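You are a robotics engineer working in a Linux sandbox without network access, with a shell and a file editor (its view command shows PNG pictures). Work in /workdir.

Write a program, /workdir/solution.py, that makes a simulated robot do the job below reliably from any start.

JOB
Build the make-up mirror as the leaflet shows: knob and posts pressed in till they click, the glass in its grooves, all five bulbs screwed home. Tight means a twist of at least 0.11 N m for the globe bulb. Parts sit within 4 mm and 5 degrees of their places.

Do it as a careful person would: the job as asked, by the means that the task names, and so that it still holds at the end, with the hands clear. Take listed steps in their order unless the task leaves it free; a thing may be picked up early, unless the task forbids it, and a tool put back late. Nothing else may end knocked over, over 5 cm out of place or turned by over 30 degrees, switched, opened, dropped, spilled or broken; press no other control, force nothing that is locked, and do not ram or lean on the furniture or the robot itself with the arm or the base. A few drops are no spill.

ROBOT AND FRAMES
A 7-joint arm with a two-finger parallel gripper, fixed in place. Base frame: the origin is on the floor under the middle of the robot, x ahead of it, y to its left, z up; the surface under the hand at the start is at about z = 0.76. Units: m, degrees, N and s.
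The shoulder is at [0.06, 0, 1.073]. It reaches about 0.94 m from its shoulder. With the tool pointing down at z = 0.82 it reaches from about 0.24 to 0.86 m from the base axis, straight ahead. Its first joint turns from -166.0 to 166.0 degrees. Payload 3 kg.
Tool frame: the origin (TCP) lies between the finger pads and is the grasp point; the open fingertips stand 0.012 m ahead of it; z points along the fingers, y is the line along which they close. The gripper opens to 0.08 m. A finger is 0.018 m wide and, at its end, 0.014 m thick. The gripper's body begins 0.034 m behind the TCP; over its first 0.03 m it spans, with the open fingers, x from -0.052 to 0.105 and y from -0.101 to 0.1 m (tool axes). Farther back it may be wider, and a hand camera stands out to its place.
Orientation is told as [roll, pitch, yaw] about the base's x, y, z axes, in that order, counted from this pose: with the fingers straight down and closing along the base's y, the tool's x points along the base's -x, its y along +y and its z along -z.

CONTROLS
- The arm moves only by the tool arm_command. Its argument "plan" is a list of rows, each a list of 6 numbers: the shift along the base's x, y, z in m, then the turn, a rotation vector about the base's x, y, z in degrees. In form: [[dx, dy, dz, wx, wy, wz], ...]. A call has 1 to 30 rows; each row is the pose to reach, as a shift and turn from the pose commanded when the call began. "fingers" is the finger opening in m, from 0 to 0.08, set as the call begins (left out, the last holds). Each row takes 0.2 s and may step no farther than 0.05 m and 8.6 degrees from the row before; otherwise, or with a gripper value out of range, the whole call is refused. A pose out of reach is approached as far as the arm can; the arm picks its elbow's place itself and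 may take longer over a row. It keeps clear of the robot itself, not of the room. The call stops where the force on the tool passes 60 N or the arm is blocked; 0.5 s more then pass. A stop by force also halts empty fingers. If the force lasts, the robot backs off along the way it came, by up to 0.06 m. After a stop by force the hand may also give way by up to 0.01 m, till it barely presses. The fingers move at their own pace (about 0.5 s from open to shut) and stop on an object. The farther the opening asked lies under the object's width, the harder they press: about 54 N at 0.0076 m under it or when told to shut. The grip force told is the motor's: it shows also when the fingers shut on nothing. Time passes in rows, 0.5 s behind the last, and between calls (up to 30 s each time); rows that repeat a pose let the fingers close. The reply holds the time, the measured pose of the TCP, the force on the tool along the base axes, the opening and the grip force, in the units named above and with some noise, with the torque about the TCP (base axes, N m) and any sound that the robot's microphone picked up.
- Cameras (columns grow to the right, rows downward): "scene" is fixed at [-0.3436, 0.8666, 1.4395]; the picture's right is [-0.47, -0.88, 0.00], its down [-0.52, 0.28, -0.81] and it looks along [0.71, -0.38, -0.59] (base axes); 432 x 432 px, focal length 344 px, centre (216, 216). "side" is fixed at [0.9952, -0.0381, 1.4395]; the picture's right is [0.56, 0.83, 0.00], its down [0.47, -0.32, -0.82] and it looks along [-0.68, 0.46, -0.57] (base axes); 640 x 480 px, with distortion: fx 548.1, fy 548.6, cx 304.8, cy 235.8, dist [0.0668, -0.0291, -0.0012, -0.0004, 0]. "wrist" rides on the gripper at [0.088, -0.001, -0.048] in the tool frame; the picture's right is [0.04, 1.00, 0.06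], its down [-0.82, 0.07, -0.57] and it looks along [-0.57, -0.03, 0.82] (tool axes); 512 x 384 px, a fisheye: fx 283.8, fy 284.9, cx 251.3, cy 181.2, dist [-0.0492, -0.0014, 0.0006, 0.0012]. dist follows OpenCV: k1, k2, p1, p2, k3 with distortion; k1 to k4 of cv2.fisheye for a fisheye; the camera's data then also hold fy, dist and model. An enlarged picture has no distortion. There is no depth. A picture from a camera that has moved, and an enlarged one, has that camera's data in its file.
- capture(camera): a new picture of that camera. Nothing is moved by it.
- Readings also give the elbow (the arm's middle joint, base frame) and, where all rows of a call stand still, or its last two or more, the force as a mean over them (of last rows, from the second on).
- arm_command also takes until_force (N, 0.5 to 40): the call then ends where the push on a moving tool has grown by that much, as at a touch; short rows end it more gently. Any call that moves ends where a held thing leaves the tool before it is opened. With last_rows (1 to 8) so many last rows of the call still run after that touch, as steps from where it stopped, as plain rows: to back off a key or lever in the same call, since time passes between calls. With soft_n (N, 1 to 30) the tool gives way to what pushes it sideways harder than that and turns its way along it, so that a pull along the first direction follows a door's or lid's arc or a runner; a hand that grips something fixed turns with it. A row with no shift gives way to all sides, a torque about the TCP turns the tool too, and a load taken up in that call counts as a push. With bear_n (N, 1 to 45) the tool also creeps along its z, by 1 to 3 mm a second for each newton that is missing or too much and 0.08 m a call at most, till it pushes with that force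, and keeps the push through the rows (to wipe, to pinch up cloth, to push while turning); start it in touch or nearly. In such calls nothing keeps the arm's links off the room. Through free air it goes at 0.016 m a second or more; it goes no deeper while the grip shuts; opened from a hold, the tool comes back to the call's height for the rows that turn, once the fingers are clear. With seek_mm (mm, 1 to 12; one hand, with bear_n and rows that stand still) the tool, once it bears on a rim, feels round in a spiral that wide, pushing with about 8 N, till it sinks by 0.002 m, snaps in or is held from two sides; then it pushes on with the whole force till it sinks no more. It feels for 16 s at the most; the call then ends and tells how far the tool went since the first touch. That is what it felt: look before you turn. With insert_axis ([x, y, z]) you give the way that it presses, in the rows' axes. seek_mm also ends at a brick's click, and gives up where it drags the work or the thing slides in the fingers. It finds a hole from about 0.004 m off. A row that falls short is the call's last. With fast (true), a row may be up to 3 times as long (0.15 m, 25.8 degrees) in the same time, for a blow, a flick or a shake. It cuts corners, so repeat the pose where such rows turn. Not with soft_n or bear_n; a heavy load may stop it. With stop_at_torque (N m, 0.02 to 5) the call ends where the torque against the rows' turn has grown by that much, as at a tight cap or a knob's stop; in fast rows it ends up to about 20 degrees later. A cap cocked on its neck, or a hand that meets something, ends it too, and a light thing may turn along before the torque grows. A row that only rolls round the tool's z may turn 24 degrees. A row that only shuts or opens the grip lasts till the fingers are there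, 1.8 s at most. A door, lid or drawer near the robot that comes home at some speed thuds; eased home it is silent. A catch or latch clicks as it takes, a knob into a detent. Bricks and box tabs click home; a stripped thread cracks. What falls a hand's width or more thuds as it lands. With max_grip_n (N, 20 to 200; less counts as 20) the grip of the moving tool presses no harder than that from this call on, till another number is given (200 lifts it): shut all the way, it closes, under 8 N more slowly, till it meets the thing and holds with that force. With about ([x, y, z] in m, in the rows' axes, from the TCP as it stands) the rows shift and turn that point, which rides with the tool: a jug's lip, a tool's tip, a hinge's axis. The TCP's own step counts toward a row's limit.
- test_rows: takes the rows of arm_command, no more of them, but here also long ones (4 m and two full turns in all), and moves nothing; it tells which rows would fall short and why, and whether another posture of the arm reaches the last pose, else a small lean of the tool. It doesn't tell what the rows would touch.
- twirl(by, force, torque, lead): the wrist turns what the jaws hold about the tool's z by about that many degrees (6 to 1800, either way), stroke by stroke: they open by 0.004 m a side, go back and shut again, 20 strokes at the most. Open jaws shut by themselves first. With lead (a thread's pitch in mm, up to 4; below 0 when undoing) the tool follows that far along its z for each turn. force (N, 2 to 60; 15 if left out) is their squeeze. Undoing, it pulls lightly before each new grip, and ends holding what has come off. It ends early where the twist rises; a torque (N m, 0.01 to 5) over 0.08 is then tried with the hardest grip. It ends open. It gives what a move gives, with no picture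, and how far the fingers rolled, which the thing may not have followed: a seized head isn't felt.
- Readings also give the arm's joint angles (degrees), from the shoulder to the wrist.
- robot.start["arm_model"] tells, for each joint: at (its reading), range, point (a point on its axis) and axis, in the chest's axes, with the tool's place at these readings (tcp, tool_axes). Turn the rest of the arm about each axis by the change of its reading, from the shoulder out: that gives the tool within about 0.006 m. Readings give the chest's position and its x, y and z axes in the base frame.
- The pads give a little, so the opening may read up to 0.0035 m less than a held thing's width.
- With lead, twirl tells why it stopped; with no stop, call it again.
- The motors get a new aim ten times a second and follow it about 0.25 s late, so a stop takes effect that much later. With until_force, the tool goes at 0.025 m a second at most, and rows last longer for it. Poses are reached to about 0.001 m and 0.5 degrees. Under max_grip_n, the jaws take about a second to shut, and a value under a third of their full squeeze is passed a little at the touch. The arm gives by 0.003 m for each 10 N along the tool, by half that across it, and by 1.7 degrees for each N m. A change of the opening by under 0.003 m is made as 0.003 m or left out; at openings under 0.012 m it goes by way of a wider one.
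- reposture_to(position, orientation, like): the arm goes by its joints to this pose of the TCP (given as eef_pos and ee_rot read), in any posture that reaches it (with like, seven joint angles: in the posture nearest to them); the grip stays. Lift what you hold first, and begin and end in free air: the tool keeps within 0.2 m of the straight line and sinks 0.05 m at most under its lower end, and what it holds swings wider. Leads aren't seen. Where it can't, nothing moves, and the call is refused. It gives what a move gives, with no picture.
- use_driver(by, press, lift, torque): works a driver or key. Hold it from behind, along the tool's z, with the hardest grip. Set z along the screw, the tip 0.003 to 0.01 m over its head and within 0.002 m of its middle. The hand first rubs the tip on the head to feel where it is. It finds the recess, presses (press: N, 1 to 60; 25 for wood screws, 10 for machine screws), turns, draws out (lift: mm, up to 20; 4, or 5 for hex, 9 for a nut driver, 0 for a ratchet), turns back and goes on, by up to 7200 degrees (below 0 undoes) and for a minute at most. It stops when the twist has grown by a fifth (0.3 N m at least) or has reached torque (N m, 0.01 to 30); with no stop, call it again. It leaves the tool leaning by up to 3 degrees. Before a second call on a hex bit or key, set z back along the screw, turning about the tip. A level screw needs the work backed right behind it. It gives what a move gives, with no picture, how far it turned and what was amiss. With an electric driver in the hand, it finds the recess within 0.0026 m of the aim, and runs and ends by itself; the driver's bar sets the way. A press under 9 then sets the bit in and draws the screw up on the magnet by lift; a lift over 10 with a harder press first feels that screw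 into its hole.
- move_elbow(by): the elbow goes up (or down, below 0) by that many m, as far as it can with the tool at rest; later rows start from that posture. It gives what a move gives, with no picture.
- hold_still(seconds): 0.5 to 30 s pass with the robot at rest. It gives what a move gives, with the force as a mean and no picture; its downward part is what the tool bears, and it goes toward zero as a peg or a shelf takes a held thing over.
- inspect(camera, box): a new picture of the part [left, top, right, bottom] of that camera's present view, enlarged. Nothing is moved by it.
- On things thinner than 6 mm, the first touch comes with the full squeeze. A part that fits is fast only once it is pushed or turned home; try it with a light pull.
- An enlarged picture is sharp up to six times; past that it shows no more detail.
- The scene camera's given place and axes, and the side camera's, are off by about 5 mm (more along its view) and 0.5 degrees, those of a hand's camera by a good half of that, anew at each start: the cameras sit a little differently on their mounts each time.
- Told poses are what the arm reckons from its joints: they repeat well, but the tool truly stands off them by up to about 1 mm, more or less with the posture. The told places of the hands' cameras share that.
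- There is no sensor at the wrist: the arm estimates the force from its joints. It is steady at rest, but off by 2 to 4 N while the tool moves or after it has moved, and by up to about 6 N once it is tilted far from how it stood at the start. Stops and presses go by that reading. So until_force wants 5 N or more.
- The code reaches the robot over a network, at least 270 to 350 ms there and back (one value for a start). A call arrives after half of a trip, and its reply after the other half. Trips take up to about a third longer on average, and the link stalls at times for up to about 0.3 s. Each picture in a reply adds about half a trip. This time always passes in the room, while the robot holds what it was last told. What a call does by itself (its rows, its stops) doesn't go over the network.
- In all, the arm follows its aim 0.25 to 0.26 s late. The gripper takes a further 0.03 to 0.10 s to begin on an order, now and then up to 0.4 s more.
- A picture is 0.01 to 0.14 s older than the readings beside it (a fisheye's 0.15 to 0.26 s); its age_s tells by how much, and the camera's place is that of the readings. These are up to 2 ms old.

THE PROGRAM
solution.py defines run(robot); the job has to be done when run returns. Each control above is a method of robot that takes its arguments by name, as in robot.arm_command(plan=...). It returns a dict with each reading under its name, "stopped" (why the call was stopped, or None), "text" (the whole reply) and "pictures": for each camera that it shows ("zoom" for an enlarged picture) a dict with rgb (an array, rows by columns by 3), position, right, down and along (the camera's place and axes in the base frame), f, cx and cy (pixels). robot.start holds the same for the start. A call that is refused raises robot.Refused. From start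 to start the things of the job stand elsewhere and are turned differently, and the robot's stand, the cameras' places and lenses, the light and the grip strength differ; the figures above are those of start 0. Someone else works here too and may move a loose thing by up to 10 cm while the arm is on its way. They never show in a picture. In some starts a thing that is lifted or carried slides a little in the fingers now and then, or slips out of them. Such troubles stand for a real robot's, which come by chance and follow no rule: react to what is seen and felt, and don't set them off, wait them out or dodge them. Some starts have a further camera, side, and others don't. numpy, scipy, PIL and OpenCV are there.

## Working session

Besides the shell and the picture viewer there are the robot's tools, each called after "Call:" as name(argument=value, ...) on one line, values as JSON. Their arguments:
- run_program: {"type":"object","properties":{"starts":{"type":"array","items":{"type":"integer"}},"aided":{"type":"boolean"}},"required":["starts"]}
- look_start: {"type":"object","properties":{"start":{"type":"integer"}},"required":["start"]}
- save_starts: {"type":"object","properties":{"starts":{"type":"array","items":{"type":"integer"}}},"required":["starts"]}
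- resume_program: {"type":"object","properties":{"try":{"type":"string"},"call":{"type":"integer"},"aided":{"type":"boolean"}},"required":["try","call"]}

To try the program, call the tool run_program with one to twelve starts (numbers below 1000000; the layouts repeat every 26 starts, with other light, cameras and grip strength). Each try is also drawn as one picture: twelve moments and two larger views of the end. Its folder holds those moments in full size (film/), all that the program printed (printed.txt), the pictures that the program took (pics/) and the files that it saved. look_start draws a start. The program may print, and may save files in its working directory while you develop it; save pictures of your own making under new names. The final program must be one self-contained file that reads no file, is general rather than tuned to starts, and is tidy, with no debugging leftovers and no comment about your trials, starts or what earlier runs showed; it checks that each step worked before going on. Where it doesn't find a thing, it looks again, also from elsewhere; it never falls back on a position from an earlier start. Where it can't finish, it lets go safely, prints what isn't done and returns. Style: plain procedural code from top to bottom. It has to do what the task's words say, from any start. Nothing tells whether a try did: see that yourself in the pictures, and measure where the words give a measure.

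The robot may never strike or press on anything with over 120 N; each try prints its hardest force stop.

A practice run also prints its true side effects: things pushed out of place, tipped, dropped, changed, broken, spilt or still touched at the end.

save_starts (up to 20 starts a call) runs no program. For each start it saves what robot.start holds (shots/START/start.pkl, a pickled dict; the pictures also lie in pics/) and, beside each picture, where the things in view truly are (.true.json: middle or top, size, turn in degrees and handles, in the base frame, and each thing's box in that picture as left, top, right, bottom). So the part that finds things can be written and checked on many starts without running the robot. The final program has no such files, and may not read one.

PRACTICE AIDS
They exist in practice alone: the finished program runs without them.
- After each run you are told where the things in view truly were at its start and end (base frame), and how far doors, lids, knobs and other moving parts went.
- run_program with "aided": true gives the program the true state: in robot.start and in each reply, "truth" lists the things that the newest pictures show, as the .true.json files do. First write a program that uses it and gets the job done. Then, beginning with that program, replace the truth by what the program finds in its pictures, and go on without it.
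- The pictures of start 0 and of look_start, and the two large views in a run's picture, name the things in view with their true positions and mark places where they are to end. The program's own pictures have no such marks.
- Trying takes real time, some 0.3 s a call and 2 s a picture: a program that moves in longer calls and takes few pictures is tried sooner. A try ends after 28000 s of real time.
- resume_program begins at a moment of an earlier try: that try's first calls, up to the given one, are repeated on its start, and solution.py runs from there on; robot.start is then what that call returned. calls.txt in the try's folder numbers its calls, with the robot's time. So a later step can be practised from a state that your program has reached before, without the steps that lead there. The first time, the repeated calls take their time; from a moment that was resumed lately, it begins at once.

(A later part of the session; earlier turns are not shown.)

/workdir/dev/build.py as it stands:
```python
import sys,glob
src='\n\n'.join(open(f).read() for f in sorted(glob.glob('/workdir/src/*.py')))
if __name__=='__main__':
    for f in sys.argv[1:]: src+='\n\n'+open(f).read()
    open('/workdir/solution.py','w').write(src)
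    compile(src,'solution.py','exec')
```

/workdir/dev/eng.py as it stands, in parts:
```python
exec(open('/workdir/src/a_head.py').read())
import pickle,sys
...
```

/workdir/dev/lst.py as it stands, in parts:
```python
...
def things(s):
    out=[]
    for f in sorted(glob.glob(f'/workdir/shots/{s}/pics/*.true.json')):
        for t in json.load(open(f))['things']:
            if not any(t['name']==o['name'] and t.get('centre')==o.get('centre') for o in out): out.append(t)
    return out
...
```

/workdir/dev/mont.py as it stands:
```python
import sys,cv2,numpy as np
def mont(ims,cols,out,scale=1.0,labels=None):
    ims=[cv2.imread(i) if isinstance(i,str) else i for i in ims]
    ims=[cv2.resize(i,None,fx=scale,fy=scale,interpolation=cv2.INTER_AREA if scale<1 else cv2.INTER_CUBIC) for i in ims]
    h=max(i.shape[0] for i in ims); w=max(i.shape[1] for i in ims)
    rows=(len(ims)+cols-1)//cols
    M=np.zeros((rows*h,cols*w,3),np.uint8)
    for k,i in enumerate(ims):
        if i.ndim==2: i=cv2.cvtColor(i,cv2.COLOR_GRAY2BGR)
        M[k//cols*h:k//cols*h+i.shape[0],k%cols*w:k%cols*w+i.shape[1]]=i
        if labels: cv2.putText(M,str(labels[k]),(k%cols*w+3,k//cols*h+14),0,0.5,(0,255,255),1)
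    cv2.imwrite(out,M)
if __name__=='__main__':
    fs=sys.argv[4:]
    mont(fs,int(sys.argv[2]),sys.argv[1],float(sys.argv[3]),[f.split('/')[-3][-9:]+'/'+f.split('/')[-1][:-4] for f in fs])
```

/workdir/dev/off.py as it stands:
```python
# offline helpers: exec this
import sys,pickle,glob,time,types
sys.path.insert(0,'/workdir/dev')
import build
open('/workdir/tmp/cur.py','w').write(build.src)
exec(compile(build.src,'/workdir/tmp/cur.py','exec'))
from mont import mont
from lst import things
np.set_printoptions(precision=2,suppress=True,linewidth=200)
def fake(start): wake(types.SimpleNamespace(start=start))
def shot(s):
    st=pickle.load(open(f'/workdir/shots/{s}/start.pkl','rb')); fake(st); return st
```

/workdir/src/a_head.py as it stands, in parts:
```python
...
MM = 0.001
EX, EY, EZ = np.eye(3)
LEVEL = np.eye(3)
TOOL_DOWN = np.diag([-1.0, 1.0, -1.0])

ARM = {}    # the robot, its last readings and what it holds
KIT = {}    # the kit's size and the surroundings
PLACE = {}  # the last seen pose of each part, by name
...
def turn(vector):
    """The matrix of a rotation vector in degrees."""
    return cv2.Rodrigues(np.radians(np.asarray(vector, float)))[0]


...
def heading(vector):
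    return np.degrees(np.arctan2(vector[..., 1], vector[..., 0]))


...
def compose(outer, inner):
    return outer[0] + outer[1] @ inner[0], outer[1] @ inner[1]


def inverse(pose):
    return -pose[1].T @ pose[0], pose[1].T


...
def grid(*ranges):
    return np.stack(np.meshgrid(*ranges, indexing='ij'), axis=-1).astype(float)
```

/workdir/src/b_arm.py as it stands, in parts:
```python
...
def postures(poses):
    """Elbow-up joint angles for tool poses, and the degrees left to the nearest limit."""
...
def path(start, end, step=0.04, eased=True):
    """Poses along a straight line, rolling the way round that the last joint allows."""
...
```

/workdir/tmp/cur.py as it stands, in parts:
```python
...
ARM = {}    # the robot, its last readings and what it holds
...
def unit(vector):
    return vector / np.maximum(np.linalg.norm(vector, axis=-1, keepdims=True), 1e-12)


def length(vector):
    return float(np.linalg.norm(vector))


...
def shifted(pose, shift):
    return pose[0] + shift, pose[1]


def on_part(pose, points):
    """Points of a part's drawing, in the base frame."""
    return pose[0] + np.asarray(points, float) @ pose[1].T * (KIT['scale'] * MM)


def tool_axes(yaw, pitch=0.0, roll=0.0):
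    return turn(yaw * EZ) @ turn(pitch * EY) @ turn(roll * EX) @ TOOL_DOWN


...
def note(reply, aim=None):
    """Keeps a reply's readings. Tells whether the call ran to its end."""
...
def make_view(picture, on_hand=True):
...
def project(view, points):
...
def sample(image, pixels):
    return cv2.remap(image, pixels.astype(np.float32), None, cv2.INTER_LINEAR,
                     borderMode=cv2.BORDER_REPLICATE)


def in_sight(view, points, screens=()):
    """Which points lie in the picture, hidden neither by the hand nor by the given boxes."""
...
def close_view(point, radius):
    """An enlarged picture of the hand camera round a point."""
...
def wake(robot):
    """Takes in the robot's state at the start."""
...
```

```bash
cd /workdir && ls shots/1 shots/1/pics runs/007_start0 runs/009_start0 && python dev/mont.py tmp/a.png 3 1.0 shots/1/pics/*scene.png shots/1/pics/*side.png shots/1/pics/*wrist.png shots/5/pics/*scene.png shots/5/pics/*side.png shots/5/pics/*wrist.png; cat dev/lst.py; cat shots/1/pics/*side.true.json | head -c 2500
```

```text
runs/007_start0:
calls.txt
film
film.png
pics
printed.txt
set.pkl
solution.py

runs/009_start0:
calls.txt
film
film.png
pics
printed.txt
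solution.py

shots/1:
pics
start.pkl

shots/1/pics:
000_scene.json
000_scene.png
000_scene.true.json
000_side.json
000_side.png
000_side.true.json
000_wrist.json
000_wrist.png
000_wrist.true.json
import json,glob,pickle,sys,numpy as np
def things(s):
    out=[]
    for f in sorted(glob.glob(f'/workdir/shots/{s}/pics/*.true.json')):
        for t in json.load(open(f))['things']:
            if not any(t['name']==o['name'] and t.get('centre')==o.get('centre') for o in out): out.append(t)
    return out
if __name__=='__main__':
  for s in range(19):
    T=things(s)
    b=[t for t in T if 'base' in t['name']][0]
    a=np.radians(b['yaw']); R=np.array([[np.cos(a),np.sin(a)],[-np.sin(a),np.cos(a)]])
    st=pickle.load(open(f'/workdir/shots/{s}/start.pkl','rb'))
    L=lambda p:tuple(int(x) for x in (R@(np.array(p[:2])-b['centre'][:2])*1000).round())
    print('==',s,b['centre'],b['size'],b['yaw'],b['foot_top_z'],'eef',st['eef_pos'],st['ee_rot'][2],'sh',L([0.06,0]),round(st['chest position'][2],3),len(st['pictures']))
    o=''
    for t in T:
        if t is b: continue
        n=t['name'].split()[-1]
        if n in('glass','rail','knob','post','bulb'):
          o+=' %s%s y%d%s;'%(n[0],L(t['centre']),round((t['yaw']-b['yaw']+180)%360-180),' t%d'%t['tilt'] if t['tilt'] else '')
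    print(o)
    print('   ',{t['name'].split()[-1]:tuple(int(x*1000+.5) for x in t['size']) for t in T if t['name'].split()[-1] in('glass','rail','knob','post','bulb')})
{"time_s": 0.0, "things": [{"name": "mirror base", "centre": [0.474, 0.57, 0.787], "size": [0.247, 0.103, 0.04], "yaw": -51.0, "tilt": 0, "foot_top_z": [0.767, 0.807], "box": [265, 198, 354, 289]}, {"name": "mirror glass", "centre": [0.223, 0.718, 0.827], "size": [0.171, 0.004, 0.121], "yaw": 94.0, "tilt": 0, "foot_top_z": [0.767, 0.887], "box": [207, 136, 227, 216]}, {"name": "bulb rail", "centre": [0.524, 0.28, 0.785], "size": [0.262, 0.04, 0.036], "yaw": -51.0, "tilt": 0, "foot_top_z": [0.767, 0.803], "box": [275, 303, 363, 422]}, {"name": "dimmer knob", "centre": [0.364, 0.403, 0.776], "size": [0.025, 0.023, 0.018], "yaw": 134.0, "tilt": 0, "foot_top_z": [0.767, 0.785], "box": [244, 290, 256, 304]}, {"name": "grooved post", "centre": [0.389, 0.727, 0.845], "size": [0.019, 0.023, 0.156], "yaw": 129.0, "tilt": 0, "foot_top_z": [0.767, 0.922], "box": [274, 147, 288, 195]}, {"name": "grooved post", "centre": [0.609, 0.453, 0.845], "size": [0.019, 0.023, 0.156], "yaw": 129.0, "tilt": 0, "foot_top_z": [0.767, 0.922], "box": [355, 246, 375, 293]}, {"name": "globe bulb", "centre": [0.682, 0.201, 0.775], "size": [0.034, 0.034, 0.055], "yaw": 44.0, "tilt": 72, "foot_top_z": [0.75, 0.8], "box": [382, 397, 406, 419]}, {"name": "globe bulb", "centre": [0.508, 0.196, 0.777], "size": [0.034, 0.034, 0.055], "yaw": -41.0, "tilt": 84, "foot_top_z": [0.753, 0.802], "box": [290, 390, 317, 411]}, {"name": "globe bulb", "centre": [0.549, 0.399, 0.797], "size": [0.034, 0.034, 0.055], "yaw": -51.0, "tilt": 0, "foot_top_z": [0.77, 0.825], "box": [326, 291, 342, 309]}, {"name": "globe bulb", "centre": [0.79, 0.46, 0.775], "size":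 [0.034, 0.034, 0.055], "yaw": -155.0, "tilt": 72, "foot_top_z": [0.743, 0.806], "box": [432, 281, 452, 305]}, {"name": "globe bulb", "centre": [0.683, 0.428, 0.781], "size": [0.034, 0.034, 0.055], "yaw": 114.0, "tilt": 72, "foot_top_z": [0.756, 0.805], "box": [387, 290, 405, 311]}]}
```

View /workdir/tmp/a.png

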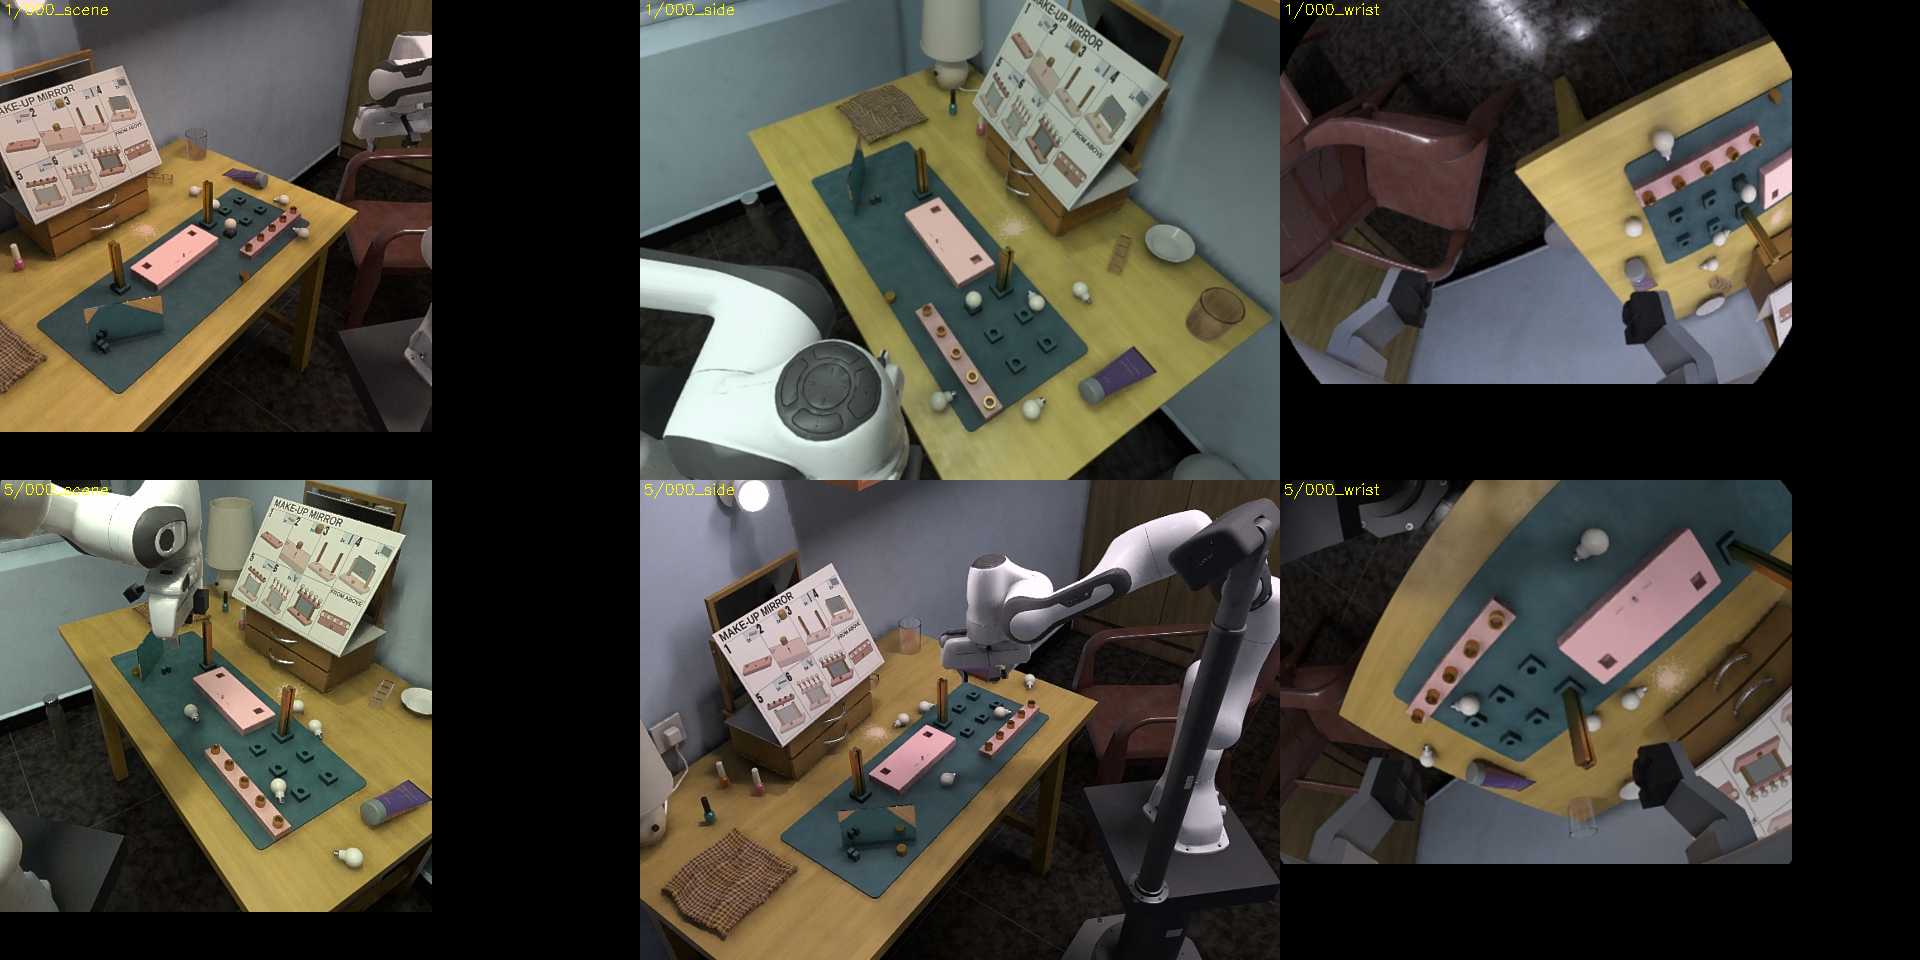

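```bash
cd /workdir && cat > src/f_find.py <<'EOF'
# ------------------------------------------------------------------ finding things

def tealness(rgb):
    red, green, blue = np.moveaxis(rgb.astype(np.float32), -1, 0)
    return (np.minimum(green, 1.15 * blue) - red) / (green + red + 20)


def rough_board(views):
    """Where the teal board lies, with its y away from the robot, or None."""
    step = 8 * MM
    ground = grid(np.arange(-0.6, 1.3, step), np.arange(-1.3, 1.3, step), [TABLE_HEIGHT])[:, :, 0]
    teal = np.zeros(ground.shape[:2], np.float32)
    for view in views:
        shade = np.clip(sample(tealness(view['rgb']), project(view, ground)), -0.1, 0.1)
        teal += shade * in_sight(view, ground) / 0.1
    spots = grid(np.arange(-58, 59), np.arange(-58, 59), [0])[:, :, 0] * step / MM
    within_reach = np.linalg.norm(ground[..., :2], axis=-1) < 0.9
    found = []
    for yaw in range(0, 180, 2):
        outside = (np.abs(spots @ turn(yaw * EZ))[..., :2] - BOARD).max(-1)
        inner, outer = (outside < 0) & (outside > -40), (outside > 0) & (outside < 40)
        match = cv2.filter2D(teal, -1, inner / inner.sum() - outer / outer.sum()) * within_reach
        found.append((match.max(), yaw, ground.reshape(-1, 3)[match.argmax()]))
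    match, yaw, middle = max(found)
    away = turn(yaw * EZ)[:, 1] @ middle > 0
    KIT['dbg'] = match
    return (middle, turn((yaw if away else yaw - 180) * EZ)) if match > 0.7 else None
EOF
python - <<'EOF'
import re
p='/workdir/src/a_head.py'; s=open(p).read()
s=s.replace("TOOL_DOWN = np.diag([-1.0, 1.0, -1.0])\n","TOOL_DOWN = np.diag([-1.0, 1.0, -1.0])\nTABLE_HEIGHT = 0.76  # roughly; the true height is measured\nBOARD = np.array([387.5, 151.0])\n")
open(p,'w').write(s)
EOF
cat > tmp/t1.py <<'EOF'
exec(open('/workdir/dev/off.py').read())
for s in range(19):
    st=shot(s); b=[t for t in things(s) if 'base' in t['name']][0]
    B=(np.array(b['centre']),turn(b['yaw']*EZ))
    o=''
    for cams in (['scene'],['side'],['scene','side','wrist'],['wrist']):
        t=time.time()
        r=rough_board([make_view(st['pictures'][c],c=='wrist') for c in cams])
        if r is None: o+=' | none %.2f'%KIT['dbg']; continue
        l=compose(inverse(B),r)
        o+=' | %4d %4d %3d %.2f'%(*(l[0][:2]*1000),heading(l[1][:,0]),KIT['dbg'])
    print(s,o,round(time.time()-t,1))
EOF
python tmp/t1.py
```

```text
0  |    5  -43   1 1.50 |   -5  -44   0 1.47 |    5  -43   0 3.50 | none 0.67 0.4
1  |   -9  -46  -1 1.35 |   -4  -40  -1 1.58 |   -4  -40  -1 3.51 | none 0.67 0.4
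2  |    3  -54  -1 1.19 |  -12  -48  -1 1.23 |  -18  -53  -1 3.40 |  -18  -53  -1 1.06 0.4
3  |   -5  -55   0 1.45 |   11  -49   0 1.25 |    0  -49   0 3.96 |    0  -49   0 1.39 0.4
4  |   -7  -50   1 1.25 |   24  -35   1 1.14 |    8  -43   1 3.13 |    8  -51  -1 1.05 0.3
5  |    5  -53   0 1.52 |   -5  -41   0 1.56 |    5  -41   0 3.54 |   16  -42  -2 1.01 0.4
6  |    8  -56   0 1.45 |    2  -50   0 1.46 |    2  -50   0 3.83 |   -9  -40   0 1.13 0.4
7  |   22  -44  -1 1.16 |    6  -51  -1 1.15 |   17  -50  -1 3.06 |   22  -44  -1 0.83 0.4
8  |  -13  -40   0 1.51 |    6  -53   0 1.16 |   -7  -44   0 3.62 |   15  -40   0 1.33 0.4
9  |  -13  -47   0 1.47 |    3  -42   0 1.56 |   -2  -48   0 3.47 |   -7  -42   0 0.71 0.4
10  |  -11  -59  -1 1.25 |    0  -48  -1 1.38 |   -5  -53  -1 3.21 | none 0.69 0.3
11  |   -2  -41   0 1.41 |  -25  -52   0 1.54 |   -8  -47   0 3.22 |   -2  -52   0 0.76 0.3
12  |    6  -51   0 1.56 |    0  -45   0 1.60 |    6  -51   0 3.89 |   -5  -50   0 0.79 0.4
13  |   -4  -47   0 1.43 |    7  -36   0 1.61 |    1  -41   0 3.65 |    1  -41  -2 0.99 0.3
14  |    6  -42   0 1.70 |    5  -54   0 1.60 |   11  -49   0 4.42 |    5  -54   0 1.38 0.3
15  |    6  -46   0 1.55 |    1  -40   0 1.53 |   -4  -45   0 3.71 |    1  -40   0 0.76 0.3
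16  |    0  -38   0 1.22 |    0  -38   0 1.34 |    0  -38   0 3.36 |    1  -50   0 1.03 0.3
17  |   22  -43   0 1.35 |  -17  -47   0 1.40 |   11  -42   0 3.12 | none 0.69 0.3
18  |  -17  -46  -1 1.23 |  -16  -57   0 1.25 |   11  -50  -1 3.05 |   16  -44  -3 0.72 0.3
```

```bash
cd /workdir && cat >> src/f_find.py <<'EOF'


def survey(board):
    """Pictures of the work from its front, in sets of three for depth, and from its back."""
    front, back = [], []
    yaw = heading(board[1][:, 1])
    for x in (400, 180, -40, -260):
        station = within_reach((on_part(board, [x, -185, 310]), tool_axes(yaw, -10)))
        front.append([])
        for offset in ([0, 0, 0], [-20, 0, 45], [-50, 0, 0]):
            glide(shifted(station, board[1] @ offset * MM))
            front[-1].append(wide_view())
    for x in (-270, -100, 70, 240, 410):
        glide(within_reach((on_part(board, [x, 60, 310]), tool_axes(yaw + 180, 15))))
        back.append(wide_view())
    return front, back
EOF
cat >> src/b_arm.py <<'EOF'


def within_reach(pose):
    """The pose, drawn in or out and turned about the vertical as far as the arm needs it."""
    outward = unit((pose[0] - ARM['shoulder']) * [1, 1, 0])
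    changes = grid(np.arange(-15, 8) * 0.02, [0, -25, 25, -50, 50]).reshape(-1, 2)
    changes = changes[np.argsort(np.abs(changes) @ [1, 0.001])]
    poses = [(pose[0] + shift * outward, turn(yaw * EZ) @ pose[1]) for shift, yaw in changes]
    return poses[np.argmax(np.minimum(postures(poses)[1], 12))]
EOF
cat > dev/rec.py <<'EOF'
# ---- dev recorder
import pickle as _pk, time as _time
class Rec:
    def __init__(s, robot):
        s.r = robot; s.start = robot.start; s.Refused = robot.Refused; s.log = []; s.t0=_time.time()
    def __getattr__(s, name):
        def call(**kw):
            try: out = getattr(s.r, name)(**kw)
            except s.Refused as e:
                s.log.append((name, kw, {'refused': str(e)})); raise
            o = dict(out)
            if o.get('pictures'):
                o['pictures'] = {k: dict(p, rgb=cv2.imencode('.png', p['rgb'])[1]) for k, p in o['pictures'].items()}
            s.log.append((name, kw, o))
            return out
        return call
    def save(s):
        _pk.dump((s.start, s.log), open('log.pkl', 'wb'))
EOF
cat > tmp/x.py <<'EOF'
def run(robot):
    robot=Rec(robot)
    wake(robot)
    board=rough_board([make_view(p,c=='wrist') for c,p in robot.start['pictures'].items()])
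    try:
        survey(board)
        yaw=heading(board[1][:,1])
        c=on_part(board,[0,48,27])
        for dy,h,back in((170,0.21,0.0),(85,0.21,0.0),(0,0.19,0.0),(0,0.30,0.0),(0,0.19,0.12),(-80,0.21,0.0)):
            ax=tool_axes(yaw+dy)
            glide(within_reach((c+h*EZ+back*ax[:,0],ax)))
            close_view(c,0.14)
    finally:
        robot.save()
    for n,k,o in robot.log:
        if n=='arm_command' and (o['stopped'] or 'reach' in o['text']): print(o['text'])
    print(_time.time()-robot.t0)
EOF
cat > tmp/t1.py <<'EOF'
exec(open('/workdir/dev/off.py').read())
for s in range(19):
    st=shot(s)
    board=rough_board([make_view(p,c=='wrist') for c,p in st['pictures'].items()])
    o=[]
    def glide(p,step=0.04):
        P=path(ARM['aim'],p); a,sl=postures(P); ARM['aim']=ARM['pose']=p; ARM['joints']=a[-1]
        o.append('%d'%sl.min())
    wide_view=lambda:None
    survey(board); print(s,' '.join(o))
EOF
python tmp/t1.py
```

```text
0 20 22 17 13 17 15 15 27 29 30 57 55 47 49 45 23 23
1 29 39 34 29 32 30 31 44 46 47 61 59 23 26 41 24 25
2 14 27 22 17 20 19 19 34 36 37 59 58 31 33 45 25 25
3 12 15 11 10 16 16 16 36 40 41 53 51 22 26 55 35 12
4 33 43 37 23 25 21 21 26 26 27 46 50 50 47 29 29 25
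5 25 27 23 22 26 26 26 44 48 49 53 50 18 21 48 32 13
6 16 33 27 17 19 17 17 26 27 28 51 55 50 52 36 16 16
7 22 24 19 16 19 18 18 34 36 37 58 56 30 33 47 27 27
8 12 20 14 12 16 15 15 29 31 32 55 53 43 45 48 26 26
9 29 39 34 27 30 28 28 40 41 42 67 65 25 28 39 22 23
10 21 25 19 12 15 12 12 20 22 23 47 51 51 56 39 16 16
11 21 23 17 12 14 12 13 27 29 30 57 55 47 49 44 23 23
12 13 16 12 12 19 20 21 42 46 48 50 47 13 19 57 39 17
13 14 16 13 13 20 21 22 44 47 49 48 45 22 25 55 39 18
14 26 32 27 23 25 24 24 38 40 41 58 57 16 20 43 25 25
15 17 18 12 11 16 14 13 20 22 23 50 50 50 54 42 20 20
16 13 16 13 10 16 17 17 37 41 43 48 47 21 25 51 40 16
17 27 28 24 22 26 26 26 43 46 47 56 53 23 26 48 30 12
18 35 36 30 23 25 23 23 33 35 36 60 63 34 36 38 19 20
```

```bash
cd /workdir && python dev/build.py dev/rec.py tmp/x.py
```

```text
(no output)
```

Call:
run_program(starts=[5], aided=true)

```text
start 5: the program ran to its end; ended at 74 s after 47 calls; force stops 0; side effects: none; picture: runs/010_start5/film.png
truly, at the start (base frame, m): mirror base middle [0.297, 0.646, 0.787], turned -44.0 degrees; mirror glass middle [0.032, 0.754, 0.827], turned -92.0 degrees; bulb rail middle [0.382, 0.363, 0.785], turned -44.0 degrees; dimmer knob middle [-0.002, 0.706, 0.776], turned 67.0 degrees; grooved post middle [0.194, 0.791, 0.845], turned 46.0 degrees; grooved post middle [0.446, 0.546, 0.845], turned 136.0 degrees; globe bulb middle [0.599, 0.254, 0.775], turned -129.0 degrees; globe bulb middle [0.457, 0.369, 0.781], turned -139.0 degrees; globe bulb middle [0.212, 0.563, 0.781], turned -42.0 degrees; globe bulb middle [0.527, 0.582, 0.775], turned -162.0 degrees; globe bulb middle [0.468, 0.665, 0.775], turned 118.0 degrees; teal work board middle [0.264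, 0.611, 0.775], turned -44.0 degrees
truly, at the end (base frame, m): mirror base middle [0.297, 0.646, 0.787], turned -44.0 degrees; mirror glass middle [0.032, 0.754, 0.827], turned -92.0 degrees; bulb rail middle [0.382, 0.363, 0.785], turned -44.0 degrees; dimmer knob middle [-0.002, 0.706, 0.776], turned 67.0 degrees; grooved post middle [0.194, 0.791, 0.845], turned 46.0 degrees; grooved post middle [0.446, 0.546, 0.845], turned 136.0 degrees; globe bulb middle [0.599, 0.254, 0.775], turned -129.0 degrees; globe bulb middle [0.457, 0.369, 0.781], turned -139.0 degrees; globe bulb middle [0.212, 0.563, 0.781], turned -42.0 degrees; globe bulb middle [0.527, 0.582, 0.775], turned -162.0 degrees; globe bulb middle [0.468, 0.665, 0.775], turned 118.0 degrees; teal work board middle [0.264, 0.611, 0.775], turned -44.0 degrees; make-up mirror leaflet middle [0.452, 0.902, 1.054], turned -39.0 degrees; upper vanity chest drawer middle [0.454, 0.905, 0.866], slid to 0.0 (shut 0.0, open 0.15); lower vanity chest drawer middle [0.454, 0.905, 0.795], slid to 0.0 (shut 0.0, open 0.15); vanity chest middle [0.473, 0.927, 0.946], turned 51.0 degrees
truly, parts that move: upper vanity chest drawer slides from 0 (shut) to 150 (open) mm: 0 at the start, 0 to 0 on the way, 0 at the end; lower vanity chest drawer slides from 0 (shut) to 150 (open) mm: 0 at the start, 0 to 0 on the way, 0 at the end; swing mirror turns from -15 (shut) to 18 (open) degrees: 0 at the start, 0 to 0 on the way, 0 at the end
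55.04030966758728
```

```bash
cd /workdir && cat >> dev/off.py <<'EOF'
def load(name):
    f=sorted(glob.glob(f'/workdir/runs/{name}/log.pkl'))[-1]
    st,log=pickle.load(open(f,'rb'))
    for n,k,o in log:
        for p in (o.get('pictures') or {}).values(): p['rgb']=cv2.imdecode(p['rgb'],1)
    return st,log
def views_of(name):
    """all views of a run, and the union of truths (first seen)"""
    st,log=load(name); fake(st); V=[]; T=list(st.get('truth',[]))
    for i,(n,k,o) in enumerate(log):
        if 'eef_pos' in o: note(o)
        for c,p in (o.get('pictures') or {}).items():
            v=make_view(p,k.get('camera')=='wrist'); v.update(call=i+1,tool=ARM['pose'],width=ARM['width'],truth=o.get('truth')); V.append(v)
        for t in o.get('truth') or []:
            if not any(t['name']==u['name'] and length(np.subtract(t.get('centre',0),u.get('centre',0)))<0.01 for u in T): T.append(t)
    return V,T
bgr=lambda v:np.ascontiguousarray(v['rgb'][...,::-1])
EOF
cat > tmp/t1.py <<'EOF'
exec(open('/workdir/dev/off.py').read())
V,T=views_of('010_*')
print([t['name'] for t in T])
mont([bgr(V[i])[::-1,::-1] for i in (0,3,6,9,12,13,14,15,16)]+[cv2.resize(bgr(v),(384,384))[::-1,::-1] for v in V[17:22:2]],4,'tmp/a.png',1.0)
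EOF
python tmp/t1.py; du -sh runs/010*; df -h /workdir | tail -1
```

```text
['mirror base', 'mirror glass', 'bulb rail', 'dimmer knob', 'grooved post', 'grooved post', 'globe bulb', 'globe bulb', 'globe bulb', 'globe bulb', 'globe bulb', 'teal work board', 'face wash tube cap', 'face wash tube', 'make-up mirror leaflet', 'nail polish cap', 'nail polish bottle', 'upper vanity chest drawer', 'vanity chest', 'lower vanity chest drawer', 'tumbler', 'swing mirror', 'hand cream tube cap']
19M	runs/010_start5
/dev/vda        252G  1.6G   80G   2% /
```

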